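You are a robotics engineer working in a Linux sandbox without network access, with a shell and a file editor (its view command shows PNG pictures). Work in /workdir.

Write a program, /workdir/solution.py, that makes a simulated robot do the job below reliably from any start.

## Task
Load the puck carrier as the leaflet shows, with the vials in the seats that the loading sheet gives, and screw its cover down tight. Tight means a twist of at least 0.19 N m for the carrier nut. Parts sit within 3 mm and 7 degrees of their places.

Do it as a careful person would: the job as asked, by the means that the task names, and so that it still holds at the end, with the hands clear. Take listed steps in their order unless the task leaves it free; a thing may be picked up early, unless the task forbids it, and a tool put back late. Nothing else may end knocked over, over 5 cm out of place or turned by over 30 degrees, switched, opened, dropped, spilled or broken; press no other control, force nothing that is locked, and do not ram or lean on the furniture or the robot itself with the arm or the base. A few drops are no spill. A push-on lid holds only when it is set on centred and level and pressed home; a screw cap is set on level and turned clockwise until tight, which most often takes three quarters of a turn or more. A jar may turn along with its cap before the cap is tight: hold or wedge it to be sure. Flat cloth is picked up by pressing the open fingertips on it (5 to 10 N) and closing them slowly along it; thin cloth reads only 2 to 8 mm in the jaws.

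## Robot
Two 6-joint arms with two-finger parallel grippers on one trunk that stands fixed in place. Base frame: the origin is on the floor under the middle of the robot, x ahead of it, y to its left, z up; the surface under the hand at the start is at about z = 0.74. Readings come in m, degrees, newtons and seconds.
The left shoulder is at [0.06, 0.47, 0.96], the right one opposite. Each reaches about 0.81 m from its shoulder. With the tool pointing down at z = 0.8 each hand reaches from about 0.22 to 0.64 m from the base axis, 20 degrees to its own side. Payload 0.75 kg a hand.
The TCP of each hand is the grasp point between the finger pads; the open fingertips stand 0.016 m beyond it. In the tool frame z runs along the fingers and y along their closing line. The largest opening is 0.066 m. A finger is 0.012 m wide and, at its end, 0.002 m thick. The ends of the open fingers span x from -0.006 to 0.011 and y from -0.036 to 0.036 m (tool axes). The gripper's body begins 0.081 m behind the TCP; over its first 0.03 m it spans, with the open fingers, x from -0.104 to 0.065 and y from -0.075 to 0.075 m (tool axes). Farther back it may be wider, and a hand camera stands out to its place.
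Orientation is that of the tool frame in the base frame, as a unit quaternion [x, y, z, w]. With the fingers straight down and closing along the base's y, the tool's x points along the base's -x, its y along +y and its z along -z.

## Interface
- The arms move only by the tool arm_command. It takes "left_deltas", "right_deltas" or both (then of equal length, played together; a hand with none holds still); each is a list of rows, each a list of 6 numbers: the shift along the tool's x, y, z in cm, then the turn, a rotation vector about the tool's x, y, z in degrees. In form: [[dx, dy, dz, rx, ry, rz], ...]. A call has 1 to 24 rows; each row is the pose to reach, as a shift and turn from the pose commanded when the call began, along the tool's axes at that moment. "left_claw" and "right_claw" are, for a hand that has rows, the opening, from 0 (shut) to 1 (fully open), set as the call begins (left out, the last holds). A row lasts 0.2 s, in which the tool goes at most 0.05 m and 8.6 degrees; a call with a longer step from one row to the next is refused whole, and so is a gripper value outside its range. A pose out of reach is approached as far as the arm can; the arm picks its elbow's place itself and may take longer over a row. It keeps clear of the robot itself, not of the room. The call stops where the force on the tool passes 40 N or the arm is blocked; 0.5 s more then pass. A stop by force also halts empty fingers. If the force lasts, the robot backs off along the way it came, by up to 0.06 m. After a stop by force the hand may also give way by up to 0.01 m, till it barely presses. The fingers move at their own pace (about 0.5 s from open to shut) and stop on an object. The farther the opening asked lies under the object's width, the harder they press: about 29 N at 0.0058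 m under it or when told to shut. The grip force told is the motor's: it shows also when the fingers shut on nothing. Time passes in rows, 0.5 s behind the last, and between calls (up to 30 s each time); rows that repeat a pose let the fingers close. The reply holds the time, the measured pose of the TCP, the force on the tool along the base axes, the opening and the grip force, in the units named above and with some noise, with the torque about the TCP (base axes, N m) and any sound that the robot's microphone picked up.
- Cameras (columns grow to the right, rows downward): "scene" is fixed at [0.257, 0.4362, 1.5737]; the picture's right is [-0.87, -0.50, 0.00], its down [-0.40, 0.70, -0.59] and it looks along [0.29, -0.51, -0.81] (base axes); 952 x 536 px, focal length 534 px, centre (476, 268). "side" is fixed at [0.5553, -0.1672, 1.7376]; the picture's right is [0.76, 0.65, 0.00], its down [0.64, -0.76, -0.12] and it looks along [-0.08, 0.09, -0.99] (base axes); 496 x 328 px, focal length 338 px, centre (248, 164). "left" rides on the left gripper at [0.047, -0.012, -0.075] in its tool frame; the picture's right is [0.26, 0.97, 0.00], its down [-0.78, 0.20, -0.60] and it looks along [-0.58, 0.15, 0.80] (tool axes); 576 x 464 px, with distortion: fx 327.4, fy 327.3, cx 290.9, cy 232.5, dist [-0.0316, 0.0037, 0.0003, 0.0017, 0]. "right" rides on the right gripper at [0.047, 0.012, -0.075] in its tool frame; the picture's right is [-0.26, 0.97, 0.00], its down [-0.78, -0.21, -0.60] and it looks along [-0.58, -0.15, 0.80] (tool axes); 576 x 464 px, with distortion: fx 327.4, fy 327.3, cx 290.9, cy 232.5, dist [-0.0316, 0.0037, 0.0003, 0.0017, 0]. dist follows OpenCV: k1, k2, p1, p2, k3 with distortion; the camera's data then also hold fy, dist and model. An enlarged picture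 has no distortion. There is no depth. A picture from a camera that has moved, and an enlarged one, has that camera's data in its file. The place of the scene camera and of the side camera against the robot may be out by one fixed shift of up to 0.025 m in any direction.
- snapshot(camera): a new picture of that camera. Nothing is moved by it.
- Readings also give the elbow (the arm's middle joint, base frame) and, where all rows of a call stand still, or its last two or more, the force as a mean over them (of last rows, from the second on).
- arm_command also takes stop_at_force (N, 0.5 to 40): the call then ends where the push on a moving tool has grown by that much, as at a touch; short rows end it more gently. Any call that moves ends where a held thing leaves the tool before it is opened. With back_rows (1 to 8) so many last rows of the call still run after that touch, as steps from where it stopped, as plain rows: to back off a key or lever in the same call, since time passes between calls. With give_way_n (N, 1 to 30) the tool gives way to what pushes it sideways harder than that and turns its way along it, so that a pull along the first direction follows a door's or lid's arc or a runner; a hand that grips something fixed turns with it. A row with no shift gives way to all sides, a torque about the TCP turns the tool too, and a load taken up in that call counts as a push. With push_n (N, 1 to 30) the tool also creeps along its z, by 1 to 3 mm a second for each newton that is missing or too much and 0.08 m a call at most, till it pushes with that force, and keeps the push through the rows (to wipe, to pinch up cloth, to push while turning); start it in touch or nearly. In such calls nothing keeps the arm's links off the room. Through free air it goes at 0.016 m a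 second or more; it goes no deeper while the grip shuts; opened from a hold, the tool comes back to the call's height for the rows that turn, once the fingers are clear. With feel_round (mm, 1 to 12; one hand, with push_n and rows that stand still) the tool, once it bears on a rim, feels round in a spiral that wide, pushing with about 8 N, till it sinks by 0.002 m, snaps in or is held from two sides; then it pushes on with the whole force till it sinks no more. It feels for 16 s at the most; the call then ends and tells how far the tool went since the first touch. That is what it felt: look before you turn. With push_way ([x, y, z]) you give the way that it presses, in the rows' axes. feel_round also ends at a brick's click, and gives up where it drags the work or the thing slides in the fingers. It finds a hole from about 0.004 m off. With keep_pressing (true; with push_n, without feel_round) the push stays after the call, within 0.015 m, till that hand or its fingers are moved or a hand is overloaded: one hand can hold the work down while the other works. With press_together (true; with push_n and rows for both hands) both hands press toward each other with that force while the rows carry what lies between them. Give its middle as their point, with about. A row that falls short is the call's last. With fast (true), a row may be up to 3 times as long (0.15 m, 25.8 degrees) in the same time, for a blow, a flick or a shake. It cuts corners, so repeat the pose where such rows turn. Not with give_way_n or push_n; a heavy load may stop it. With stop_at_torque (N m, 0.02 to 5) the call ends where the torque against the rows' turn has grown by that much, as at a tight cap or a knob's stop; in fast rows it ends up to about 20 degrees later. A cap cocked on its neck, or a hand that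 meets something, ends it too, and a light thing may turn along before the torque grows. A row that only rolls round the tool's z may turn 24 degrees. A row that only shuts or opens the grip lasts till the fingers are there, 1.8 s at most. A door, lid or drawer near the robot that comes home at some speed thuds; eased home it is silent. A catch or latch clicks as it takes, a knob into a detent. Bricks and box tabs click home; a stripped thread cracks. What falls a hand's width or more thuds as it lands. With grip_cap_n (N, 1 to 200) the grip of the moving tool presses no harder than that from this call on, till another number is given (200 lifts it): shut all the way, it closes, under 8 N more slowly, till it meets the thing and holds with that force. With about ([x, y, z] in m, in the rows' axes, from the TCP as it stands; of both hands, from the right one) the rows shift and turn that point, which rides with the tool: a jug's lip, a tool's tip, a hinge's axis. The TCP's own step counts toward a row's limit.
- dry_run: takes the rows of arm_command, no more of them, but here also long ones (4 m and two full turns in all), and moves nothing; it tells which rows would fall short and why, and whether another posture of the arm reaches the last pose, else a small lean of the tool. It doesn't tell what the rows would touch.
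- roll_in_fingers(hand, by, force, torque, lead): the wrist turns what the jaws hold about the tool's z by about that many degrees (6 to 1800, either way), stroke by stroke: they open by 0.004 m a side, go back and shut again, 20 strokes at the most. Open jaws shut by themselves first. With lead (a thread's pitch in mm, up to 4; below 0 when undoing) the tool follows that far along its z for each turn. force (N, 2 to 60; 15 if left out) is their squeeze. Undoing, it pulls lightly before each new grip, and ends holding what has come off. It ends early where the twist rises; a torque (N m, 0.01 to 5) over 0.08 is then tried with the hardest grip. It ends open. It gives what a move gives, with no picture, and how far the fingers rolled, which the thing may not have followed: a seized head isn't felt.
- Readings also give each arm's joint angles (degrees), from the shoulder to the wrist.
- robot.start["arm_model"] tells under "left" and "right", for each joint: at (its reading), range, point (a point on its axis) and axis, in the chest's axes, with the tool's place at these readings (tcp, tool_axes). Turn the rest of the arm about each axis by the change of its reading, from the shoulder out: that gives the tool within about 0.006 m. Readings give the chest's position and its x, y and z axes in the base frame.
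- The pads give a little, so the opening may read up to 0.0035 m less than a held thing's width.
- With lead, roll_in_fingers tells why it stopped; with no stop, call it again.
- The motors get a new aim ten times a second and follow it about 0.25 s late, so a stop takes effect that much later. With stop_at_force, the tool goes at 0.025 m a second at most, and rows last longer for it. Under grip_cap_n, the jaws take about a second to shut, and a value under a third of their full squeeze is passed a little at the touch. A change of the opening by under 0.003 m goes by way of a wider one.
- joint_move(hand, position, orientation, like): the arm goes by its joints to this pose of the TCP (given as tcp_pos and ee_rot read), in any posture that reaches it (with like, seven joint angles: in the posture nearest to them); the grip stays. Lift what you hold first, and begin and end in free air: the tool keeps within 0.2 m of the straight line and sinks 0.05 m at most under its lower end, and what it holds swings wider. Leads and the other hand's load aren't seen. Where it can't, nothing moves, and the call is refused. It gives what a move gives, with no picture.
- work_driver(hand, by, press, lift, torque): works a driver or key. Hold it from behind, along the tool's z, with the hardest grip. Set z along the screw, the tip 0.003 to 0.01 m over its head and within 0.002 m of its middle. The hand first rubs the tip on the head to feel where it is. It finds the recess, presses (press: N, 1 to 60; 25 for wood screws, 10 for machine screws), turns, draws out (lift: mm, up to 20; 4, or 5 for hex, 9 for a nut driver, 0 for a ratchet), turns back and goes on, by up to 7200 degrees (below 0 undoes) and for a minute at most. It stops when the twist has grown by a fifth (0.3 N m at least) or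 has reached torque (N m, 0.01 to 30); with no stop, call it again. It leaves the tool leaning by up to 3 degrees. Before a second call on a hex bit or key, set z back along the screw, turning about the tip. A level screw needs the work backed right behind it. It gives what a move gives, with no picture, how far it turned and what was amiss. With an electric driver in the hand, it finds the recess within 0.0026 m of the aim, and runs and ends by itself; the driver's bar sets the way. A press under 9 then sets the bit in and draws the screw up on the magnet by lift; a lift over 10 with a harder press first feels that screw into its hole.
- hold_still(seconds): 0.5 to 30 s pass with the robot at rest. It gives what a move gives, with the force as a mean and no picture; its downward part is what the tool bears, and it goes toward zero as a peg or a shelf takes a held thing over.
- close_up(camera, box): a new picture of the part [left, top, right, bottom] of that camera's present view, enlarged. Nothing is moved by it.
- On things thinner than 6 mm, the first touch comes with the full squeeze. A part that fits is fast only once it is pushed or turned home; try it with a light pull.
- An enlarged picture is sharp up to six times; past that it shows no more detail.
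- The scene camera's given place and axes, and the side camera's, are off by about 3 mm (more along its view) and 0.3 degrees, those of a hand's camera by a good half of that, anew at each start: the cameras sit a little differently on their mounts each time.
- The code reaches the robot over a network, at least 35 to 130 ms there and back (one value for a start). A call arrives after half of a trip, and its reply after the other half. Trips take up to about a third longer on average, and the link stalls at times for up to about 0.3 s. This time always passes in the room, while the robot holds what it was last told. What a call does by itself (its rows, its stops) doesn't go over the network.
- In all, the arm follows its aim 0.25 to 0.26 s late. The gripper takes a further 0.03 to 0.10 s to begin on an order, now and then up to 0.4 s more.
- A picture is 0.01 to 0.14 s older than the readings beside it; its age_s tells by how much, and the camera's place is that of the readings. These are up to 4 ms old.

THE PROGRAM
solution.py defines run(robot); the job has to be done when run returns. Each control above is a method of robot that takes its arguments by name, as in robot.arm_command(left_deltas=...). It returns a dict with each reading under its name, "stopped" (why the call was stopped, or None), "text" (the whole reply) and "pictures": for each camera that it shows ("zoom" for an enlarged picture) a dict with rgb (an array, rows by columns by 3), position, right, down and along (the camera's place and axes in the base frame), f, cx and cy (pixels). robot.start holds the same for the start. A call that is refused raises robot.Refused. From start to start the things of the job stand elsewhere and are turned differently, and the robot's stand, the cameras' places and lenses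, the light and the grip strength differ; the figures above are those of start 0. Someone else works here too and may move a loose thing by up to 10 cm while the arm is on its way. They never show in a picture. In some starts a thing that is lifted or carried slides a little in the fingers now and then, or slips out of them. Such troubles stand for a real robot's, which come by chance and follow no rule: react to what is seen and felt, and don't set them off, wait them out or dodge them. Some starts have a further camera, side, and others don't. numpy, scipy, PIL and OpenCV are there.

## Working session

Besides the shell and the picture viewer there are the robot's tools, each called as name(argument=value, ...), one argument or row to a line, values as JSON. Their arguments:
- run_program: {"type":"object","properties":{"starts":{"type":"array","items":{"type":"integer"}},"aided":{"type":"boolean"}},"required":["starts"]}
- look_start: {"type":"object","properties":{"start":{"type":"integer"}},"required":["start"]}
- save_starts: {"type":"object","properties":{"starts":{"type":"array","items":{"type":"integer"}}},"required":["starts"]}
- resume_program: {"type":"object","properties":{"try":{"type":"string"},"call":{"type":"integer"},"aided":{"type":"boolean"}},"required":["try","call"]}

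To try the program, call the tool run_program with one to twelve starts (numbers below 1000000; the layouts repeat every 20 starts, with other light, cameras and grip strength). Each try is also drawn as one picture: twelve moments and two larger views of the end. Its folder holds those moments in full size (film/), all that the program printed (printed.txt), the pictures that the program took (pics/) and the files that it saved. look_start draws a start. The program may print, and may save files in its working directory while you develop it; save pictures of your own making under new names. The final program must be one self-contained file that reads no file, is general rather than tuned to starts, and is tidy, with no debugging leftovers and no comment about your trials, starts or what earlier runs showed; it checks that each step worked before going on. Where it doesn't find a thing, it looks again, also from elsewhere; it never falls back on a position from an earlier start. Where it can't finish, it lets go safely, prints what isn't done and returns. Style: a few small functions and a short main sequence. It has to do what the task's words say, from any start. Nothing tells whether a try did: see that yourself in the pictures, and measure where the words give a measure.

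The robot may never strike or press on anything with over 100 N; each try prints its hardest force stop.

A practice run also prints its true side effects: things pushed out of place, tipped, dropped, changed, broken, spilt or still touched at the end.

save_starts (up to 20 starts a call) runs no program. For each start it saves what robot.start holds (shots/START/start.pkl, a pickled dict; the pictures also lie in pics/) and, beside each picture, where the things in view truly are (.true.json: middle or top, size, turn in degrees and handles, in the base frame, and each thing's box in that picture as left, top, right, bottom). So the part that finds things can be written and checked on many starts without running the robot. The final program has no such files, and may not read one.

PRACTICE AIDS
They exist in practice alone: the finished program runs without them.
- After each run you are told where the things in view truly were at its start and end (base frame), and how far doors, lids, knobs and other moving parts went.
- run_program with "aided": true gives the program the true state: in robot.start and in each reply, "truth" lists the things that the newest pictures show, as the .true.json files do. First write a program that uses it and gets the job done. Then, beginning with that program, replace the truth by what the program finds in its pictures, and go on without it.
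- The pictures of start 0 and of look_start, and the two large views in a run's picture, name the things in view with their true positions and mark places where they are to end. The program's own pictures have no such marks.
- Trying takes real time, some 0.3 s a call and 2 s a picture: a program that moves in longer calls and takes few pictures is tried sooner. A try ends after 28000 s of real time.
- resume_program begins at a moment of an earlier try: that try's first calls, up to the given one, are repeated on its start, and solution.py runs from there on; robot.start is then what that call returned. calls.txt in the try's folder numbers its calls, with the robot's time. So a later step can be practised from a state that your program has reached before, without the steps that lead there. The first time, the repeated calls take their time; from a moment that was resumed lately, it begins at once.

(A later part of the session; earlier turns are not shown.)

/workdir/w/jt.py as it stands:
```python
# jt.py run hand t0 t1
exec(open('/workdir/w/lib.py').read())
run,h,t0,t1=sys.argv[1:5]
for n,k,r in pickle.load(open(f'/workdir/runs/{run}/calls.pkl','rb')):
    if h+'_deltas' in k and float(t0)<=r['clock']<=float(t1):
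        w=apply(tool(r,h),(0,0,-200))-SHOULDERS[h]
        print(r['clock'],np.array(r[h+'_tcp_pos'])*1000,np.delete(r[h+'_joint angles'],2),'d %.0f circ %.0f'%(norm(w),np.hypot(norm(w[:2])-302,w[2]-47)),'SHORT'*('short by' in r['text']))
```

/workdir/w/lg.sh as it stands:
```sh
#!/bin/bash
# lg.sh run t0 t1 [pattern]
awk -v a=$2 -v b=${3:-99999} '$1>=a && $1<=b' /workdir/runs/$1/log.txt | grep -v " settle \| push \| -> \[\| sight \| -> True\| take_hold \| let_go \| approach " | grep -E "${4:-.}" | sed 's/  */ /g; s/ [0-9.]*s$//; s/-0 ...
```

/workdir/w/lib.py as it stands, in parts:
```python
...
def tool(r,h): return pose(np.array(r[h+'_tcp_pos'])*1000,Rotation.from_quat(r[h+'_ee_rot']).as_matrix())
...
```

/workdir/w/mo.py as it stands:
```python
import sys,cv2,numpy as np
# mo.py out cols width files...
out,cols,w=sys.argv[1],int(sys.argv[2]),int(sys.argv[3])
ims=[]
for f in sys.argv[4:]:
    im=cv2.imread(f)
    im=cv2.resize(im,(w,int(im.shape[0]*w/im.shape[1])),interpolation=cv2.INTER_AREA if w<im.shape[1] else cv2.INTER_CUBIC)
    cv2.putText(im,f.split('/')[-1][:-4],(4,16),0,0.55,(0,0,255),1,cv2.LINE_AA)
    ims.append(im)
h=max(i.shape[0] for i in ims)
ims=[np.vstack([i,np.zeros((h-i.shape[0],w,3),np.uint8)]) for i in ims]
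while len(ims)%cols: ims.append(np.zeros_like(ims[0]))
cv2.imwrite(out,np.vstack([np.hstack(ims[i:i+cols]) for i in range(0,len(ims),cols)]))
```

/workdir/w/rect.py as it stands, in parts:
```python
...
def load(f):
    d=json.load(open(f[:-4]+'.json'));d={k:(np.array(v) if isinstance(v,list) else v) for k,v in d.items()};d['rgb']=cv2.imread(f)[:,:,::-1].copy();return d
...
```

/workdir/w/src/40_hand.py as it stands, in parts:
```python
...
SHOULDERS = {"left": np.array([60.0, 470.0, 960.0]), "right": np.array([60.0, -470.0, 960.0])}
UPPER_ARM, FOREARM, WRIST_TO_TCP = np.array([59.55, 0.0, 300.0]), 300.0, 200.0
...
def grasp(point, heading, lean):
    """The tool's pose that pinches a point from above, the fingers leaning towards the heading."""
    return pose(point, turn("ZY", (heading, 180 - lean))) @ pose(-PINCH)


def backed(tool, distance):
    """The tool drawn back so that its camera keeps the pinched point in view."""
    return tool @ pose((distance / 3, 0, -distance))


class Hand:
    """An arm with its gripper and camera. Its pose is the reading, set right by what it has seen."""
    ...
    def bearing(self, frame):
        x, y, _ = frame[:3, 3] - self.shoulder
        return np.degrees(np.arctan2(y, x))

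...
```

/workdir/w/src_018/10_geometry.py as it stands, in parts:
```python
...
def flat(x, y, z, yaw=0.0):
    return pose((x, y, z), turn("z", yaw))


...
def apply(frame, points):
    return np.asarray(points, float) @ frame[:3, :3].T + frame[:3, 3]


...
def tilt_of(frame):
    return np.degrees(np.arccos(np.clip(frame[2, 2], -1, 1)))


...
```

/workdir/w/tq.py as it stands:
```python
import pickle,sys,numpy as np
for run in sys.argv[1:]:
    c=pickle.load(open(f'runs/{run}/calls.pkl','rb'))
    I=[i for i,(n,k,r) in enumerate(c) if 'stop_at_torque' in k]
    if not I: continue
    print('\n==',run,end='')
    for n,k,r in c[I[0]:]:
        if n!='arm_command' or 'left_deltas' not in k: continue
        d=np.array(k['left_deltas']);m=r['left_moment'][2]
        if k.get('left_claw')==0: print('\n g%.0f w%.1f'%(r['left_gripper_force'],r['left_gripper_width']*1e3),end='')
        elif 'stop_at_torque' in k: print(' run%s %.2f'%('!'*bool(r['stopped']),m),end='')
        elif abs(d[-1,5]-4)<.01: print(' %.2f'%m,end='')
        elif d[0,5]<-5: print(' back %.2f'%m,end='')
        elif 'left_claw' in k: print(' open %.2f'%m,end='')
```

```bash
cd /workdir; grep -n '!!' runs/019_*/log.txt | cut -c1-170; python3 w/tq.py 019_start10 019_start21 019_start16 019_start24 019_start25 019_start26 019_start28 019_start29 | grep '==\|!' | cut -c1-200
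```

```text
runs/019_start10/log.txt:1295: 742.0      !! Trouble('the left arm was stopped: stopped in row 8 (left hand): the held thing left the tool; the commanded pose is now the 
runs/019_start16/log.txt:121: 121.2     !! Trouble('the left arm was stopped: stopped in row 11 (left hand): the held thing left the tool; the commanded pose is now the m
runs/019_start16/log.txt:487: 305.6     !! Trouble('the orange puck does not go in')
runs/019_start16/log.txt:838: 465.8       !! Trouble('the orange puck is not to be seen at its place')
runs/019_start16/log.txt:1178: 629.8     !! Trouble('the orange puck does not go in')
runs/019_start21/log.txt:295: 202.0        !! Trouble('the right arm does not get where it is sent')
runs/019_start26/log.txt:923: 487.2     !! Trouble('the left arm does not get where it is sent')
runs/019_start26/log.txt:1225: 647.3     !! Trouble('the right arm was stopped: stopped in row 11 (right hand): the held thing left the tool; the commanded pose is now th
== 019_start10 run 0.08 open 0.04 back -0.03 open -0.08 open -0.02 open -0.08 open -0.03 back -0.04
 g33 w23.2 run! -0.19 0.26 0.29 0.34 open 0.05 open 0.03 open 0.05 open -0.01
== 019_start21 run 0.04 open 0.00 back -0.07 open -0.06 open -0.05 open 0.00 open 0.00 back 0.01
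 g33 w23.7 run! -0.28 0.33 0.37 open 0.03 open 0.03 open -0.02 open 0.04
== 019_start16 run 0.07 open 0.02 back -0.05 open -0.04 open -0.01 open -0.04 open 0.00 back 0.00
 g29 w23.4 run! -0.17 0.23 0.21 0.29 0.25 0.32 open 0.06 open 0.01 open 0.04 open 0.05
== 019_start24 run 0.07 open 0.02 back 0.00 open -0.01 open -0.06 back 0.02 open -0.05 open -0.03 back 0.00
 g27 w23.7 run! -0.15 0.19 0.25 0.26 0.28 0.31 open 0.09 open 0.02 open 0.00 open -0.02
== 019_start25 run 0.04 open 0.05 back 0.00 open 0.04 open -0.01 open -0.01 open 0.04 back -0.01
 g24 w23.4 run! -0.16 0.17 0.20 0.25 0.26 0.28 0.29 open 0.00 open 0.01 open 0.02 open 0.04
== 019_start26 run 0.02 open 0.02 back 0.01 open 0.03 open -0.01 open 0.00 open 0.00 back -0.04
 g32 w23.4 run! -0.16 0.20 0.26 0.30 0.32 open 0.05 open -0.03 open -0.01 open -0.01
== 019_start28 run 0.04 open 0.01 back 0.02 open -0.01 open -0.02 open -0.01 open -0.02 back -0.03
 g27 w23.6 run! -0.14 0.16 0.19 0.15 0.19 0.25 0.31 0.35 open 0.01 open 0.01 open 0.02 open -0.01
== 019_start29 run 0.07 open -0.01 back -0.05 open -0.06 open -0.04 open 0.00 open 0.03 back -0.02
 g33 w23.3 run! -0.16 0.21 0.21 0.29 0.27 0.37 open 0.02 open 0.03 open 0.03 open -0.03
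```

```bash
cd /workdir && W=150 w/lg.sh 019_start26 630 700 | grep -v "fit c.* puck" | head -70; echo; W=150 w/lg.sh 019_start26 470 490 "move|TEXT|!!|stand_by"; python3 w/jt.py 019_start26 left 470 490
```

```text
 636.5 locate c381 P122 vial board (20, 6) r=0.57 [507.2 -281.4 740.2 -93.3 0.3] d [0.9 0 1.6 0.2 -0.2 0.1]
 636.5 move right [590 -286.7 814.3 -160.9 160]
 637.7 locate c382 P123 vial board (20, 6) r=0.56 [507 -281.1 739.2 -93.4 0.2] d [-0.1 -0.1 -1.2 0.1 0.1 -0.1]
 639 claw call#517 28 -> 27.8 0
 639 move right [589.8 -286.9 808.3 -160.9 160]
 641 steer [-0.6 1.1 -9.5] left [-2.3 -1.4 -1.4] F [1.2 0.1 1.5] w 27.8 pl 32 66 45
 642 steer [-2.3 -1.4 -10.4] left [-0.3 -0.3 0] F [1.1 1.1 1.3] w 27.8 pl 33 66 45
 643 steer [-0.3 -0.3 -7] left [-0.3 -0.2 0.4] F [1.2 0 0.3] w 27.8 pl 33 66 45
 644.4 claw call#522 0 -> 10.3 33.9
 647.3 TEXT arm_command stopped in row 11 (right hand): the held thing left the tool; the commanded pose is now the measured one ['stopped in row 11 (
 647.3 !! Trouble('the right arm was stopped: stopped in row 11 (right hand): the held thing left the tool; the commanded pose is now the measured one
 647.3 draw_back right
 648.3 claw call#524 7 -> 6.2 0.1
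 651.4 steer [0 0 66.2] left [-1.6 -2.7 0.6] F [0.6 -0.1 -0.8] w 6.2 pl 30 66 45
 652.6 claw call#526 66 -> 66 0.1
 652.6 draw_back left
 653.4 claw call#527 66 -> 64.8 0.1
 654.2 steer [0 0 0] left [0 0 0] F [-0.6 0.2 0.6] w 64.8 pl 34 75 47
 655 claw call#529 66 -> 64.8 0.1
 655 find right carrier
 655 move right [594.4 -284.4 886.3 -162 163.3] [285.9 -33.2 914.6 -117.3 175] [285.9 -33.2 914.6 -117.3 175]
 659.2 locate c383 P124 carrier (40, 12) r=0.61 [313.5 21.8 743.5 -71.1 0.4] d [-0.2 -0.9 -0.4 -0.3 0.3 0.5]
 659.2 draw_near (right,left) carrier 5.00 45
 659.2 stand_by left red vial orange puck [-21 0 6 0 0]
 659.2 move left [195.7 218.4 905.1 118.3 141.9] [305.8 238.3 903.2 90 142] [305.8 238.3 903.2 90 142]
 660.8 TEXT arm_command None ["left hand out of reach, approached as far as the arm can: row 2 (row 2: the arm can't take that pose from this posture;
 664 move left [197.9 218.7 904.5 116.9 141.6] [305.8 238.3 903.2 90 142] [305.8 238.3 903.2 90 142]
 666.2 find right carrier
 666.2 move right [286.2 -33.8 914.1 -117.4 175]
 667 locate c384 P125 carrier (40, 12) r=0.62 [314.6 21.3 743.6 -71 0.2] d [-0.1 -0.1 0.1 -0.1 -0.1 0]
 667 sits right red vial orange puck [-21 0 6 0 0]
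 667 locate c385 P126 carrier (20, 6) r=0.58 [314.9 21.4 744.2 -71.1 0.1] d [0.3 0.1 0.4 0.1 0 -0.1]
 667 locate c387 P127 carrier (45, 12) r=0.50 [306.3 21.4 744.4 -77 5.9] d [-2.6 -7.9 0.2 5.4 -2.4 -5.8]
 667 locate c389 P126 red vial (6, 0) r=0.36 [312.5 50.3 757.2 106.4 1.7] d [3.4 -7.9 -2.5 1.2 -1.6 0]
 667 fit c390 (P126,P127) red vial r=0.27 d [-0.1 -0.2 0.5 -0.6 -0.4 0]
 667 locate c391 P127 red vial (6, 0) r=0.27 [311.8 38.9 763 106.4 1.2] d [-7.4 -4.1 3.3 1.1 -0.9 0]
 667 fit c392 (P126,P127) red vial r=0.06 d [-1.8 -2 -1 -0.7 -1.1 0]
 667 -> False
 667 stand_by left red vial orange puck [-21 0 6 0 0] 1
 667 move left [303.2 237.8 903.4 90.6 141.1] [355.9 232.1 903.8 75 142] [355.9 232.1 903.8 75 142]
 672.9 locate c393 P128 carrier (20, 6) r=0.59 [314.1 20.5 743.7 -71.1 0.2] d [0.8 -0.9 -0.6 -0.2 -0.1 0]
 672.9 locate c395 P129 carrier (45, 12) r=0.52 [306.7 22 744 -76.9 5.8] d [-3.5 -7 0.1 4.5 -3.6 -5.7]
 672.9 locate c397 P128 red vial (6, 0) r=0.11 [304.2 41.6 757.1 106.4 0.6] d [-2.4 2.2 -2.2 0.6 0.4 0]
 672.9 fit c398 (P128,P129) red vial r=0.08 d [0.3 0.4 0.1 1.4 -1.1 0]
 672.9 locate c399 P129 red vial (6, 0) r=0.06 [305.6 44.7 759 106.4 0] d [0.2 0 -0.3 0.2 -0.2 0]
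 672.9 fit c400 (P128,P129) red vial r=0.07 d [-1.3 1.7 -1.8 0.3 -2.4 0]
 672.9 -> False
 672.9 stand_by left red vial orange puck [-21 0 6 0 0] 2
 672.9 move left [355.3 231.1 903.7 75.6 141.8] [208.7 212.4 903.4 120 142] [208.7 212.4 903.4 120 142]
 679.4 locate c401 P130 carrier (20, 6) r=0.60 [314.1 20.4 743.6 -71.1 0.1] d [0.5 -0.5 -0.3 0.1 0 0]
 679.4 locate c403 P131 carrier (45, 12) r=0.50 [294.1 14.4 743.6 -78 3.9] d [-0.9 -20.6 0 3.7 1.1 -7]
 679.4 locate c405 P130 red vial (6, 0) r=0.36 [311.9 49 756.4 106.3 1.4] d [3.1 -8 -2.4 1.2 -1.1 0]
 679.4 fit c406 (P130,P131) red vial r=0.33 d [0.4 -0.3 -0.3 -0.7 -0.4 0]
 679.4 locate c407 P131 red vial (6, 0) r=0.25 [305.3 37.9 759.1 106.3 0.4] d [-5.7 1.4 0.3 0.1 -0.6 0]
 679.4 fit c408 (P130,P131) red vial r=0.07 d [1.5 1.3 1.2 -1.4 1.2 0]
 679.4 -> False
 679.4 -> False
 679.4 find right red vial (6,24,42,62)
 679.4 move right [283.2 -33.3 903.3 -117.2 176.3] [551.5 -300.4 887.7 -161 175] [551.5 -300.4 887.7 -161 175]
 687.1 locate c409 P132 red vial (40, 12) r=0.66 [597.1 -284.8 731.3 6.9 0] d [5.7 -0.1 -14.7 0 0 -12]
 687.1 load_vial right red vial orange puck [-21 0 6 0 0] @call 547 c410
 687.1 pick_up right red vial 
 687.1 move right [550.5 -294.3 885 -160.4 175.3] [595.2 -285.4 885 -161 160] [595.2 -285.4 802.3 -161 160]
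 689.5 locate c411 P133 red vial (20, 6) r=0.62 [593.2 -285.9 740.3 19 0] d [-4 0.2 9 0 0 0]
 689.5 move right [591.3 -286.5 811.2 -160.9 160]
 690.5 locate c412 P134 red vial (20, 6) r=0.63 [593.6 -286 739.2 19 0] d [0.3 -0.2 -1.1 0 0 0]
 691.7 claw call#552 28 -> 27.9 0.1
 691.7 move right [591.7 -286.6 805.1 -161 160]
 693.5 steer [-1.2 -2.3 -11.4] left [-0.9 0.5 1.9] F [0.9 1 1.1] w 27.9 pl 30 66 45
 694.5 steer [-0.9 0.5 -7.1] left [-0.1 1.1 -0.1] F [1 -0.1 0.6] w 27.9 pl 32 66 45

 471.2 move right [542.2 -246.5 808.8 -155.1 160]
 478.7 stand_by left red vial teal puck [17 -12.3 6 0 0]
 478.7 move left [218.3 151 902.7 115.9 142.1] [382.5 144.6 903.1 72.3 142] [382.5 144.6 903.1 72.3 142]
 479.7 TEXT arm_command None ["left hand out of reach, approached as far as the arm can: row 2 (row 2: the arm can't take that pose from this posture;
 482.9 move left [219.1 152.9 903.2 115.9 141.5] [382.5 144.6 903.1 72.3 142] [382.5 144.6 903.1 72.3 142]
 484 TEXT arm_command None ["left hand out of reach, approached as far as the arm can: row 2 (row 2: the arm can't take that pose from this posture; s
 487.2 !! Trouble('the left arm does not get where it is sent')
479.7 [218.8 152.7 903.2] [ 63.5  -9.1 143.8  -2.8   4.7   1.5] d 244 circ 91 SHORT
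481.3 [218.9 153.  903. ] [ 63.5  -9.1 143.7  -2.4   4.9   1.2] d 244 circ 91 
482.9 [219.1 152.9 903.2] [ 63.5  -9.1 143.7  -2.4   4.9   1.2] d 244 circ 91 
484.0 [220.2 153.3 903.4] [ 62.8  -9.1 143.7   7.8   4.8 -10.8] d 244 circ 91 SHORT
485.6 [220.4 153.2 903.5] [ 62.7  -9.1 143.7   9.1   4.9 -11.5] d 244 circ 91 
487.2 [220.6 153.  903.7] [ 62.7  -9.1 143.6   9.1   4.9 -11.5] d 245 circ 91 
```

```bash
cd /workdir && W=150 w/lg.sh 019_start21 170 203 "move|TEXT|!!|stand_by|locate"|tail -22; python3 w/jt.py 019_start21 right 170 203; echo; W=150 w/lg.sh 019_start10 730 790 | head -50
```

```text
 174 locate c66 P32 carrier (45, 12) r=0.34 [292.7 17 725.4 -81 4.6] d [4.4 -20.7 -18.6 -1.2 -4.3 5.5]
 174 locate c68 P32 teal puck (30, 10) r=0.75 [318.4 -14.4 813.4 -86.6 2] d [-5.3 3 -3.2 1 0 -0.4]
 174 move left [311.4 -24.9 851.6 93.9 171.1]
 177.8 locate c70 P33 carrier (45, 12) r=0.37 [293.5 19.6 724.1 -80.9 4.2] d [1.8 -19.7 -19.9 -1 -4.1 5.5]
 177.8 locate c72 P33 teal puck (30, 10) r=0.72 [315 -21.3 816.7 -85.7 0.4] d [2.6 -1.1 1.2 -0.6 0.2 0.4]
 185.5 locate c74 P34 carrier (45, 12) r=0.39 [294.3 24 721.4 -80.8 3.8] d [-2.5 -18.7 -22.6 -1.4 -3.5 5.7]
 185.5 locate c76 P34 teal puck (30, 10) r=0.74 [313.3 -22.2 811 -86.7 1.7] d [2.2 -2.3 2.6 0.6 -0.7 -0.7]
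 191.8 locate c78 P35 carrier (45, 12) r=0.29 [291.5 14.9 726.8 -80.4 4.4] d [6.4 -22 -17.2 -1.8 -4 6.1]
 191.8 stand_by right teal puck carrier [44.5 0 58 0 0] 1
 191.8 move right [218.4 -184.4 897 -119.5 143.6] [266.5 -209.2 946.1 -104.7 142] [266.5 -209.2 946.1 -104.7 142]
 194.8 TEXT arm_command None ["right hand out of reach, approached as far as the arm can: row 2 (row 2: the arm can't take that pose from this posture
 197.9 move right [221.5 -189.6 898.6 -118.6 142.9] [266.5 -209.2 946.1 -104.7 142] [266.5 -209.2 946.1 -104.7 142]
 198.8 TEXT arm_command None ["right hand out of reach, approached as far as the arm can: row 2 (row 2: the arm can't take that pose from this posture
 202 !! Trouble('the right arm does not get where it is sent')
194.8 [ 221.  -189.6  898.3] [ 63.6 -13.8 149.  -44.2   8.1  44.8] d 218 circ 114 SHORT
196.3 [ 221.4 -189.7  898.4] [ 63.5 -13.8 149.  -43.7   8.   44.4] d 218 circ 114 
197.9 [ 221.5 -189.6  898.6] [ 63.5 -13.8 149.  -43.7   8.   44.4] d 218 circ 114 
198.8 [ 223.5 -191.5  900.1] [ 62.5 -14.3 148.9 -37.1   7.9  36.6] d 218 circ 116 SHORT
200.4 [ 223.6 -191.3  900.4] [ 62.5 -14.4 148.9 -37.    7.9  36.6] d 219 circ 115 
202.0 [ 223.8 -191.2  900.6] [ 62.5 -14.4 148.9 -37.    7.9  36.6] d 219 circ 116 

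 730.5 steer [0.4 0.2 -7.9] left [-1.3 0.1 -2.6] F [-4.3 1.3 0.9] w 64.9 pl 34 66 39
 731.5 steer [-1.3 0.1 -9.6] left [-1.6 0.7 -3.8] F [2.2 -0.2 0.4] w 64.9 pl 34 66 39
 732.3 steer [-1.6 0.7 -3.8] left [0.8 0 0.8] F [2.4 -0.2 -0.6] w 64.9 pl 34 66 39
 733.8 claw call#561 0 -> 55.7 32.8
 736.5 steer [0 0 40] left [2.5 -0.8 7.7] F [6.2 -1.7 -2.9] w 55.7 pl 34 66 39
 736.5 put_in left cover carrier [0 0 58 0 0] ([0 0 18.3],[0 0 10])
 736.5 stand_by right cover carrier [0 0 58 0 0]
 736.5 move right [320.5 71.6 885 -74.5 161.5] [223.4 -163.5 958 -118.1 142] [223.4 -163.5 958 -118.1 142]
 739.9 move left [599.8 219.6 885 85.9 160.3] [313.3 8.5 885 98.8 160] [313.3 8.5 864.8 98.8 160]
 742 TEXT arm_command stopped in row 8 (left hand): the held thing left the tool; the commanded pose is now the measured one ['stopped in row 8 (left 
 742 !! Trouble('the left arm was stopped: stopped in row 8 (left hand): the held thing left the tool; the commanded pose is now the measured one')
 742 draw_back left
 742.9 claw call#565 7 -> 5.9 0
 743.7 steer [0 0 0] left [0 0 0] F [-2.8 1.5 1.3] w 5.9 pl 34 66 39
 744.9 claw call#567 66 -> 66 0
 744.9 draw_back right
 745.6 claw call#568 66 -> 66 0.1
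 746.4 steer [0 0 0] left [0.1 0.1 0.1] F [0.1 0.3 -0.2] w 66 pl 27 71 47
 747.1 claw call#570 66 -> 66 0.1
 747.1 find left carrier
 747.1 move left [571 198.4 892.3 87.7 160] [284.7 61.9 926.5 118.8 175] [284.7 61.9 926.5 118.8 175]
 750.7 locate c448 P166 carrier (40, 12) r=0.58 [313.7 6.9 738.5 -82.3 1.5] d [0.5 -1 -17.4 -0.8 1.2 -0.9]
 750.7 draw_near (left,right) carrier 5.00 45
 750.7 stand_by right cover carrier [0 0 58 0 0]
 750.7 move right [224.3 -166.9 942.3 -118.5 142]
 754.4 find left carrier
 754.4 move left [286.8 57.8 910.8 118.8 175]
 755.2 locate c449 P167 carrier (40, 12) r=0.60 [317.7 3.9 740 -82.3 0.2] d [-0.3 1.1 -0.2 0.2 0 0]
 755.2 sits left cover carrier [0 0 58 0 0]
 755.2 locate c450 P168 carrier (20, 6) r=0.52 [316.7 4 739.9 -82.3 0.1] d [-0.3 -0.2 0 0.1 0.1 0]
 755.2 fit c451 (P168) carrier r=0.64 d [0.3 0 0.2 0 -0.1 -0.1]
 755.2 locate c452 P169 carrier (45, 12) r=0.54 [342.3 -25.6 739.8 -86.5 3.5] d [32.1 21.6 -0.4 -2.2 -2.7 -4.2]
 755.2 fit c453 (P169) carrier r=0.70 d [0.1 0 0.1 0.1 0 0]
 755.2 locate c454 P168 cover (6, 10) r=0.32 [312.2 8.8 795.5 -81.7 3.4] d [-6 -3.7 -2.7 3.1 1.6 0.6]
 755.2 fit c455 (P168,P169) cover r=0.18 d [0.2 0.2 -0.3 1.4 0 0.2]
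 755.2 locate c456 P169 cover (6, 10) r=0.16 [319.7 -0.1 800.2 -93.7 0.8] d [3.8 2.6 2.1 0.7 -0.3 -11.3]
 755.2 fit c457 (P168,P169) cover r=0.13 d [0.2 1.1 -1 -0.1 -0.7 -1.1]
 755.2 -> False
 755.2 stand_by right cover carrier [0 0 58 0 0] 1
 755.2 move right [224.3 -168.9 932.3 -118.6 144.5] [271.5 -185.1 942.3 -103.5 142] [271.5 -185.1 942.3 -103.5 142]
 764.2 locate c458 P170 carrier (20, 6) r=0.52 [315.5 4.7 739.4 -82.4 0.1] d [-1.5 -1 -0.8 0 0.1 0]
 764.2 fit c459 (P170) carrier r=0.63 d [0.3 0 0.2 0 -0.1 -0.1]
 764.2 locate c460 P171 carrier (45, 12) r=0.54 [332 -15.4 739.8 -83 4.6] d [21.5 13.7 0 -4.1 -2.1 -0.6]
 764.2 fit c461 (P171) carrier r=0.72 d [0 -0.1 0.1 0 -0.1 0]
 764.2 locate c462 P170 cover (6, 10) r=0.31 [310.8 9.4 797.2 -81.9 2.8] d [-5.7 -4.1 -0.5 2.6 0.8 0.6]
 764.2 fit c463 (P170,P171) cover r=0.19 d [-0.1 0.1 0.3 -0.7 -0.6 -0.1]
 764.2 locate c464 P171 cover (6, 10) r=0.11 [322.8 5.7 798.2 -94.2 3] d [-0.5 7.3 0.5 2.7 -1.3 -11.7]
 764.2 fit c465 (P170,P171) cover r=0.11 d [1.9 -0.3 0.6 1.5 -0.5 -0.3]
 764.2 -> False
 764.2 stand_by right cover carrier [0 0 58 0 0] 2
```

```bash
cd /workdir && cat > w/t15.py <<'E'
exec(open('/workdir/w/lib.py').read())
for d in sorted(glob.glob('/workdir/runs/%s_*'%sys.argv[1])):
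    C=pickle.load(open(d+'/calls.pkl','rb'))
    for h in('left','right'):
        R=[]
        for n,k,r in C:
            if h+'_deltas' in k:
                q=np.delete(r[h+'_joint angles'],2);w=apply(tool(r,h),(0,0,-200))-SHOULDERS[h]
                R.append([*q,norm(w),r['clock']])
        R=np.array(R);i=R[:,4].argmin()
        print(d[-7:],h,R[i].round(),'q4',R[:,3].min(),R[:,3].max(),'n<20',(R[:,4]<20).sum(), 'dmin %.0f'%R[:,6].min())
def q5(h,t):
    w=apply(t,(0,0,-200))-SHOULDERS[h];d=norm(w);L=norm(UPPER_ARM)
    return tilt_of(t)-(np.degrees(np.arccos(w[2]/d))+np.degrees(np.arccos((d*d+300**2-L*L)/(2*d*300)))),d
H=Hand.__new__(Hand);H.shoulder=SHOULDERS['left']
for y in(-60,0,60,110):
  for dist in (215,190):
    P=flat(310,y,766)
    print(y,dist,[np.round(q5('left',backed(grasp(P[:3,3],H.bearing(P),l),dist))).tolist() for l in(38,34,30,26)])
E
python3 w/t15.py 019
```

```text
start10 left [ 67.  -6. 138. -26.  11.  27. 272. 358.] q4 -29.1 47.7 n<20 8 dmin 190
start10 right [  58.  -16.  156.  172.    6. -170.  183.  194.] q4 -11.8 172.2 n<20 12 dmin 183
start16 left [ 64. -10. 143. -20.  13.  23. 247. 870.] q4 -23.7 50.2 n<20 6 dmin 164
start16 right [ 64.  -0. 134.  18.   8. -20. 287. 308.] q4 -20.0 56.8 n<20 16 dmin 250
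start21 left [ 59.  -8. 145.  40.   6. -42. 236. 373.] q4 -1.4 66.8 n<20 8 dmin 163
start21 right [ 60. -15. 148. -19.   7.  16. 220. 226.] q4 -57.6 52.2 n<20 15 dmin 218
start24 left [ 64. -12. 145. -40.  11.  45. 238. 540.] q4 -42.5 58.8 n<20 16 dmin 210
start24 right [ 62. -19. 155. -30.   4.  30. 187. 214.] q4 -36.4 31.6 n<20 4 dmin 187
start25 left [ 64.  -4. 138.   2.   6.  -4. 274. 309.] q4 -21.2 21.7 n<20 18 dmin 211
start25 right [  56.  -22.  159.   98.    7. -100.  168.  234.] q4 0.3 98.0 n<20 5 dmin 168
start26 left [ 64.  -9. 144.  -3.   5.   2. 244. 480.] q4 -30.3 61.3 n<20 26 dmin 166
start26 right [ 59. -13. 148.  15.   8. -16. 220. 240.] q4 -20.1 22.8 n<20 3 dmin 220
start28 left [ 64. -11. 146.  -4.   7.   5. 232. 364.] q4 -9.8 54.0 n<20 10 dmin 160
start28 right [ 60. -13. 149.  24.   5. -24. 219. 219.] q4 -13.1 65.4 n<20 7 dmin 219
start29 left [ 67.  -8. 141. -21.  10.  22. 257. 343.] q4 -23.6 52.1 n<20 12 dmin 195
start29 right [ 61. -20. 154.  -4.   6.   4. 191. 205.] q4 -18.0 27.4 n<20 3 dmin 191
-60 215 [[9.0, 286.0], [19.0, 314.0], [28.0, 342.0], [36.0, 372.0]]
-60 190 [[7.0, 303.0], [16.0, 328.0], [25.0, 354.0], [34.0, 381.0]]
0 215 [[8.0, 237.0], [18.0, 265.0], [26.0, 294.0], [34.0, 324.0]]
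0 190 [[5.0, 252.0], [14.0, 277.0], [23.0, 304.0], [31.0, 332.0]]
60 215 [[10.0, 190.0], [19.0, 220.0], [27.0, 249.0], [35.0, 279.0]]
60 190 [[4.0, 203.0], [14.0, 230.0], [22.0, 257.0], [30.0, 285.0]]
110 215 [[14.0, 156.0], [22.0, 186.0], [30.0, 216.0], [36.0, 246.0]]
110 190 [[6.0, 166.0], [15.0, 193.0], [23.0, 221.0], [31.0, 249.0]]
```

```bash
cd /workdir && W=140 w/lg.sh 019_start16 160 260 | grep -v "fit c.* carrier\|offset\|claw" | head -105
```

```text
 160.5 steer [-0.2 -0.1 -7.7] left [-1.7 1.6 -2.1] F [0.2 0.4 0.4] w 66.1 pl 24 66 40
 161.3 steer [-1.7 1.6 -2.1] left [-1.7 -0.5 -0.9] F [0.6 -0.9 0.5] w 66.1 pl 22 66 40
 162.1 steer [-1.7 -0.5 -0.9] left [-0.7 -1.5 0.6] F [1.7 -1 0.7] w 66.1 pl 22 66 40
 162.8 steer [-0.7 -1.5 0] left [-0.3 0 -0.1] F [-1.8 2.2 0.7] w 66.1 pl 22 66 39
 163.8 steer [-0.3 0 -8.5] left [0 1.1 -1] F [0.7 0.3 0.7] w 66.1 pl 22 66 41
 164.7 steer [0 1.1 -8] left [1 1 0.4] F [-0.7 -0.5 0.7] w 66.1 pl 24 66 41
 165.5 steer [1 1 0] left [0.3 0.4 0] F [-2.3 1.6 0.9] w 66.1 pl 24 66 40
 169.5 steer [0 0 40] left [1.4 -0.9 5.1] F [0.3 0.2 -2.9] w 57.6 pl 24 66 40
 169.5 put_in left orange puck carrier [-45 0 10 180 0] ((-2.50,0,60.00),(-0.50,0,48.00),(0,0,6.00))
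 169.5 stand_by right orange puck carrier [-45 0 10 180 0]
 169.5 move right [325.5 -127.3 895.8 -85.3 142] [226.2 -110.9 895.5 -114.8 142] [226.2 -110.9 895.5 -114.8 142]
 171.5 move left [461.1 162.5 885 71.9 171.9] [308.4 62.4 885 106.9 171.2] [308.4 62.4 857.2 106.9 171.2]
 174.7 line_up left orange puck carrier [-42.5 0 73 180 0] True
 174.7 locate c44 P35 carrier (45, 12) r=0.51 [326 18.2 743.4 -73.2 0.5] d [5.1 3.9 2 0.2 0.5 -0.2]
 174.7 locate c46 P35 orange puck (30, 10) r=0.68 [310.5 59.1 832.5 107.3 1.2] d [1.8 -3.9 -0.3 0.6 0.2 0.3]
 174.7 fit c47 (P35) orange puck r=0.67 d [0 -0.1 0 0 0.1 -0.6]
 178 steer [-2.2 3.5 -18.1] left [-1.9 -0.4 0.8] F [-1.1 -0.7 0.7] w 57.6 pl 24 66 40
 178.8 steer [-1.9 -0.4 0] left [0.3 -0.2 0.3] F [-1.9 3.4 -1.4] w 57.6 pl 24 66 41
 178.8 locate c48 P36 carrier (45, 12) r=0.53 [326.5 18.5 743.4 -73.2 0.6] d [5 4.4 2 0.2 0.5 -0.2]
 178.8 locate c50 P36 orange puck (30, 10) r=0.60 [307.8 61.8 813.2 107.6 1.3] d [-0.8 0.6 -0.2 -0.4 0.1 1]
 178.8 fit c51 (P36) orange puck r=0.60 d [0.3 -0.2 -0.1 0 -0.1 -0.4]
 181.5 steer [0.5 0.4 0] left [-0.5 0.8 -0.1] F [-1.8 1.7 -0.7] w 57.6 pl 25 66 41
 182.2 steer [-0.5 0.8 0] left [-0.1 -0.3 0.2] F [-0.6 2.2 -1.6] w 57.6 pl 25 66 41
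 182.2 ease_in left orange puck carrier [-42.5 0 70 180 0] True
 183 steer [-0.1 -0.3 -3.5] left [0.2 0.3 -0.7] F [0.5 -0.5 -0.5] w 57.6 pl 25 66 42
 183.7 steer [0.2 0.3 -3.5] left [0 0.8 -0.7] F [0.3 -0.4 0] w 57.6 pl 25 66 42
 183.7 locate c52 P37 carrier (45, 12) r=0.53 [326.9 18.6 743.3 -73.3 0.5] d [5 4.9 1.8 0.2 0.5 -0.3]
 183.7 locate c54 P37 orange puck (30, 10) r=0.62 [308.4 62 807.4 107.8 1.5] d [0.1 -0.1 0.1 0 -0.1 0.6]
 183.7 fit c55 (P37) orange puck r=0.62 d [0.2 -0.1 -0.1 0 0 -0.4]
 183.7 ease_in left orange puck carrier [-44.5 0 58 180 0] True
 186.5 steer [-0.7 2.4 -4.9] left [-0.4 -0.5 0.5] F [0.3 -0.4 -0.4] w 57.6 pl 25 66 42
 187.3 steer [-0.4 -0.5 -3.5] left [-0.6 -0.7 1.1] F [0.6 0.5 -0.7] w 57.6 pl 27 66 42
 188 steer [-0.6 -0.7 -3.5] left [-0.8 -0.4 -0.4] F [0.5 0.4 0.1] w 57.6 pl 27 66 42
 188 locate c56 P38 carrier (45, 12) r=0.52 [327.1 18.5 743.1 -73.3 0.5] d [5.1 5 1.7 0.2 0.4 -0.3]
 188 locate c58 P38 orange puck (30, 10) r=0.63 [308.9 65.5 793.9 107.2 1.2] d [0.4 -0.5 -0.3 0 -0.2 -0.4]
 188 fit c59 (P38) orange puck r=0.63 d [0 0.1 0 0.1 0 0.3]
 188 ease_in left orange puck carrier [-45 0 16 180 0] True
 191.8 steer [-1.2 -0.4 -33.5] left [-0.3 -0.4 0.1] F [1.2 0.6 -1.2] w 57.6 pl 27 66 42
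 192.6 steer [-0.3 -0.4 -3.5] left [-0.2 0 -0.5] F [0.7 0.4 0.5] w 57.6 pl 27 66 42
 193.3 steer [-0.2 0 -3.5] left [-0.4 0.4 -2.2] F [-1.1 3.4 6.4] w 57.6 pl 27 66 42
 194.1 steer [-0.4 0.4 -3.5] left [-0.5 1.6 -3.1] F [-1.1 5 10.3] w 57.6 pl 27 66 42
 194.9 steer [-0.5 1.6 -1] left [-0.4 1.7 -0.8] F [-0.2 0.5 10.4] w 57.6 pl 27 66 42
 195.6 steer [-0.4 1.7 -1] left [-0.4 1.6 -1] F [1.1 -3.6 5.9] w 57.6 pl 27 66 42
 196.4 steer [-0.4 1.6 -1] left [-0.3 1.6 -0.9] F [2.2 -2 6] w 57.6 pl 27 66 42
 197.1 steer [-0.3 1.6 -1] left [-0.2 1.8 -0.9] F [2.2 -5.2 4.5] w 57.6 pl 27 66 42
 197.9 steer [-0.2 1.8 -1] left [-0.2 1.8 -1] F [3.2 -6.3 3.3] w 57.6 pl 27 66 42
 197.9 -> False
 200.6 steer [0.5 -0.6 64.3] left [1.6 -6.8 9.9] F [0.8 0.2 -2.5] w 57.6 pl 29 66 42
 201.8 steer [1.6 -6.8 9.9] left [1.9 -0.8 0.2] F [-0.5 1.4 -3.4] w 57.6 pl 29 66 42
 201.8 line_up left orange puck carrier [-42.5 0 73 180 0] True
 201.8 locate c60 P39 carrier (45, 12) r=0.53 [327.5 18.4 742.4 -73.2 0.4] d [5.4 5.3 1 0.2 0.4 -0.2]
 201.8 locate c62 P39 orange puck (30, 10) r=0.61 [305.9 62.1 819.5 106.7 1.3] d [-1.1 0.9 0.3 -0.1 1.6 -0.7]
 201.8 fit c63 (P39) orange puck r=0.60 d [0 0 0 0 0 -0.1]
 201.8 move left [305.6 59.9 846.8 107.3 172.8]
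 205.5 steer [-0.1 1.5 -8.3] left [-0.7 -0.9 0] F [-0.1 -0.7 -0.3] w 57.6 pl 28 66 42
 205.5 locate c64 P40 carrier (45, 12) r=0.53 [327.6 18.4 742.2 -73.2 0.4] d [5.4 5.4 0.7 0.1 0.4 -0.2]
 205.5 locate c66 P40 orange puck (30, 10) r=0.61 [309.2 63.1 814.6 108 1.4] d [-0.4 0 0.1 0.1 0 0.8]
 205.5 fit c67 (P40) orange puck r=0.62 d [0.2 -0.2 -0.1 -0.1 0 -0.5]
 205.5 move left [305.3 60.1 846.8 107 172.7]
 208.9 steer [-0.6 0.1 -5.7] left [-0.2 0.3 -0.3] F [0.9 0.5 -1.1] w 57.6 pl 28 66 42
 208.9 locate c68 P41 carrier (45, 12) r=0.53 [327.7 18.3 742 -73.2 0.4] d [5.5 5.5 0.5 0.1 0.4 -0.2]
 208.9 locate c70 P41 orange puck (30, 10) r=0.62 [308 61.7 814.9 107.1 0.5] d [-0.4 0.8 0.1 0 0.2 0.5]
 208.9 fit c71 (P41) orange puck r=0.62 d [0.3 -0.2 -0.1 0 0 -0.5]
 211.5 steer [0.3 0.6 -0.3] left [0.7 0.2 0.8] F [0.9 0.4 -0.7] w 57.6 pl 30 66 42
 212.3 steer [0.7 0.2 0] left [-0.5 -1.2 0.2] F [-1.8 3 -0.8] w 57.6 pl 30 66 44
 213 steer [-0.5 -1.2 0] left [-0.2 0.5 -0.1] F [-1.6 3.1 -0.9] w 57.6 pl 30 66 44
 213.8 steer [-0.2 0.5 0] left [0.5 1.2 0.3] F [-0.8 3 -0.7] w 57.6 pl 30 66 44
 214.5 steer [0.5 1.2 0] left [-0.9 0.4 -0.6] F [-0.9 2.3 -1.6] w 57.6 pl 30 66 44
 215.3 steer [-0.9 0.4 0] left [-0.2 -0.7 0.3] F [1.5 -2.6 -2.7] w 57.6 pl 30 66 44
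 216 steer [-0.2 -0.7 0] left [1.7 -0.2 0.9] F [1.7 -1.7 -2] w 57.6 pl 30 66 44
 216.8 steer [1.7 -0.2 1.8] left [-0.6 1 -0.8] F [-1.2 2 -1.9] w 57.6 pl 30 66 42
 216.8 ease_in left orange puck carrier [-42.5 0 70 180 0] True
 217.5 steer [-0.6 1 -3.5] left [-0.2 -0.2 -0.4] F [0.5 -2 -1.5] w 57.6 pl 30 66 43
 218.3 steer [-0.2 -0.2 -3.5] left [-0.1 0.7 -0.3] F [0.6 -0.3 -0.6] w 57.6 pl 30 66 43
 219 steer [-0.1 0.7 -3.5] left [0 -0.2 0.9] F [-0.3 -0.9 -0.2] w 57.6 pl 30 66 43
 219 locate c72 P42 carrier (45, 12) r=0.52 [327.8 18.1 741.5 -73.2 0.4] d [5.8 5.6 0.1 0.1 0.4 -0.2]
 219 locate c74 P42 orange puck (30, 10) r=0.65 [308.7 64.2 803.9 106.3 0.3] d [1.2 -0.7 -0.7 0.1 -0.4 -0.1]
 219 fit c75 (P42) orange puck r=0.65 d [0 0 0 0 0 0]
 219 ease_in left orange puck carrier [-44.5 0 58 180 0] True
 221.4 steer [-1 0.3 -3.5] left [-0.8 -0.3 -0.1] F [-0.2 0.4 0.8] w 57.6 pl 31 66 43
 222.2 steer [-0.8 -0.3 -3.5] left [-0.3 -0.9 -0.5] F [1.2 -0.3 0.6] w 57.6 pl 31 66 43
 222.9 steer [-0.3 -0.9 -3.5] left [-0.6 -0.3 0.4] F [-0.8 2.7 -1.4] w 57.6 pl 31 66 44
 222.9 locate c76 P43 carrier (45, 12) r=0.52 [327.8 17.9 741.4 -73.2 0.3] d [5.9 5.5 0 0.1 0.3 -0.2]
 222.9 locate c78 P43 orange puck (30, 10) r=0.66 [308.3 65.2 793.2 106.5 0.6] d [0.3 -0.1 -0.4 0 0 0.2]
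 222.9 fit c79 (P43) orange puck r=0.66 d [0 0 0 0 0 0]
 222.9 ease_in left orange puck carrier [-45 0 16 180 0] True
 226.3 steer [-0.7 -0.2 -32.7] left [-0.1 1 -0.7] F [0.2 -1.3 0.1] w 57.6 pl 32 66 44
 227.1 steer [-0.1 1 -0.7] left [-0.4 0.6 0.2] F [0.5 -0.8 0.1] w 57.6 pl 32 66 44
 227.8 steer [-0.4 0.6 -3.5] left [0.3 -0.3 0.2] F [-0.1 0.4 6.6] w 57.6 pl 32 66 44
 228.6 steer [0.3 -0.3 -3.5] left [-0.6 1 -3.5] F [-2.5 3.4 5.9] w 57.6 pl 32 66 44
 229.3 steer [-0.6 1 -1] left [-0.7 1.2 -1] F [-0.2 1.1 7.4] w 57.6 pl 32 66 44
 230.1 steer [-0.7 1.2 -1] left [-0.7 1.2 -0.9] F [-0.2 0 6.8] w 57.6 pl 32 66 44
 230.8 steer [-0.7 1.2 -1] left [-0.6 1.2 -0.9] F [0.2 -2.4 6.8] w 57.6 pl 32 66 44
 231.6 steer [-0.6 1.2 -1] left [-0.6 1.2 -1] F [0.9 -2.3 5.4] w 57.6 pl 32 66 44
 232.3 steer [-0.6 1.2 -1] left [-0.5 1.2 -0.9] F [1.6 -5.1 3.5] w 57.6 pl 32 66 44
 233.1 steer [-0.5 1.2 -1] left [-0.1 0.8 -1] F [1.5 -4.7 5.2] w 57.6 pl 32 66 44
 233.1 -> False
 235.8 steer [0.6 -1.6 63.2] left [2.8 -4.6 10.3] F [0.8 -0.1 -3.1] w 57.6 pl 31 66 44
 236.8 steer [2.8 -4.6 10.3] left [0.4 -0.9 -0.4] F [-0.6 0.4 -3.9] w 57.6 pl 30 66 44
 236.8 line_up left orange puck carrier [-42.5 0 73 180 0] True
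 236.8 locate c80 P44 carrier (45, 12) r=0.53 [327.9 17.8 740.9 -73.2 0.3] d [6.1 5.6 -0.5 0.1 0.3 -0.2]
 236.8 locate c82 P44 orange puck (30, 10) r=0.64 [307.2 62 820 106 1.6] d [-1.3 1.2 0.2 0 0.4 -0.5]
 236.8 fit c83 (P44) orange puck r=0.64 d [0 0 0 0 0 0]
 236.8 move left [306.3 60.1 847.7 107.3 172.9]
 240.3 steer [-0.1 0.3 -6] left [0 1 -1.2] F [0.9 -0.9 -1.3] w 57.6 pl 30 66 44
```

```bash
cd /workdir && W=140 w/lg.sh 019_start16 305 760 "!!|False|load_puck|set_down|leave|locate.*puck \(6" | head -50; cd runs/019_start16/ov && python3 /workdir/w/mo.py /workdir/w/a.png 2 780 038.jpg 043.jpg
```

```text
 305.6 !! Trouble('the orange puck does not go in')
 310 set_down left orange puck [462.1 162.3 750.3 71.9 0]
 330 -> False
 335.6 -> False
 339.9 -> False
 339.9 -> False
 345 load_puck left orange puck carrier [-45 0 10 180 0] @call 273 c121
 397.7 -> False
 420.2 -> False
 448.9 -> False
 452.4 -> False
 459.9 -> False
 465.8 -> False
 465.8 !! Trouble('the orange puck is not to be seen at its place')
 474.3 set_down left orange puck [486.7 170 750.8 64.5 0]
 498.5 -> False
 504.8 -> False
 509.4 -> False
 509.4 -> False
 514.9 load_puck left orange puck carrier [-45 0 10 180 0] @call 421 c226
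 553.1 -> False
 579.7 -> False
 598 -> False
 625.9 -> False
 629.8 !! Trouble('the orange puck does not go in')
 634 set_down left orange puck [475.2 155.2 749.8 63.3 0]
 653.7 -> False
 659.9 -> False
 664.5 -> False
 664.5 -> False
 669.8 load_puck left orange puck carrier [-45 0 10 180 0] @call 561 c307
 712.9 leave left orange puck carrier [-45 0 10 180 0]
 716.8 locate c338 P127 orange puck (6, 10) r=0.71 [316.1 88.4 751.4 102.7 0.2] d [-0.4 0.2 -0.1 -0.1 0 0.8]
 716.8 locate c340 P128 orange puck (6, 10) r=0.69 [316.3 89.1 751 102.8 0.2] d [0.2 -0.1 -0.4 0.1 0.1 0.9]
 716.8 load_puck left teal puck carrier [45 0 10 0 0] @call 607 c343
 755.8 leave left teal puck carrier [45 0 10 0 0]
 759.6 locate c371 P137 teal puck (6, 10) r=0.75 [341.3 1.2 751.3 -75.2 0.7] d [0.6 0.4 -0.5 0.5 -0.4 1.9]
 759.6 locate c373 P138 teal puck (6, 10) r=0.65 [340.9 1.1 751.8 -75.4 0.2] d [0.6 -0.1 0.1 -0.1 -0.1 1.7]
```

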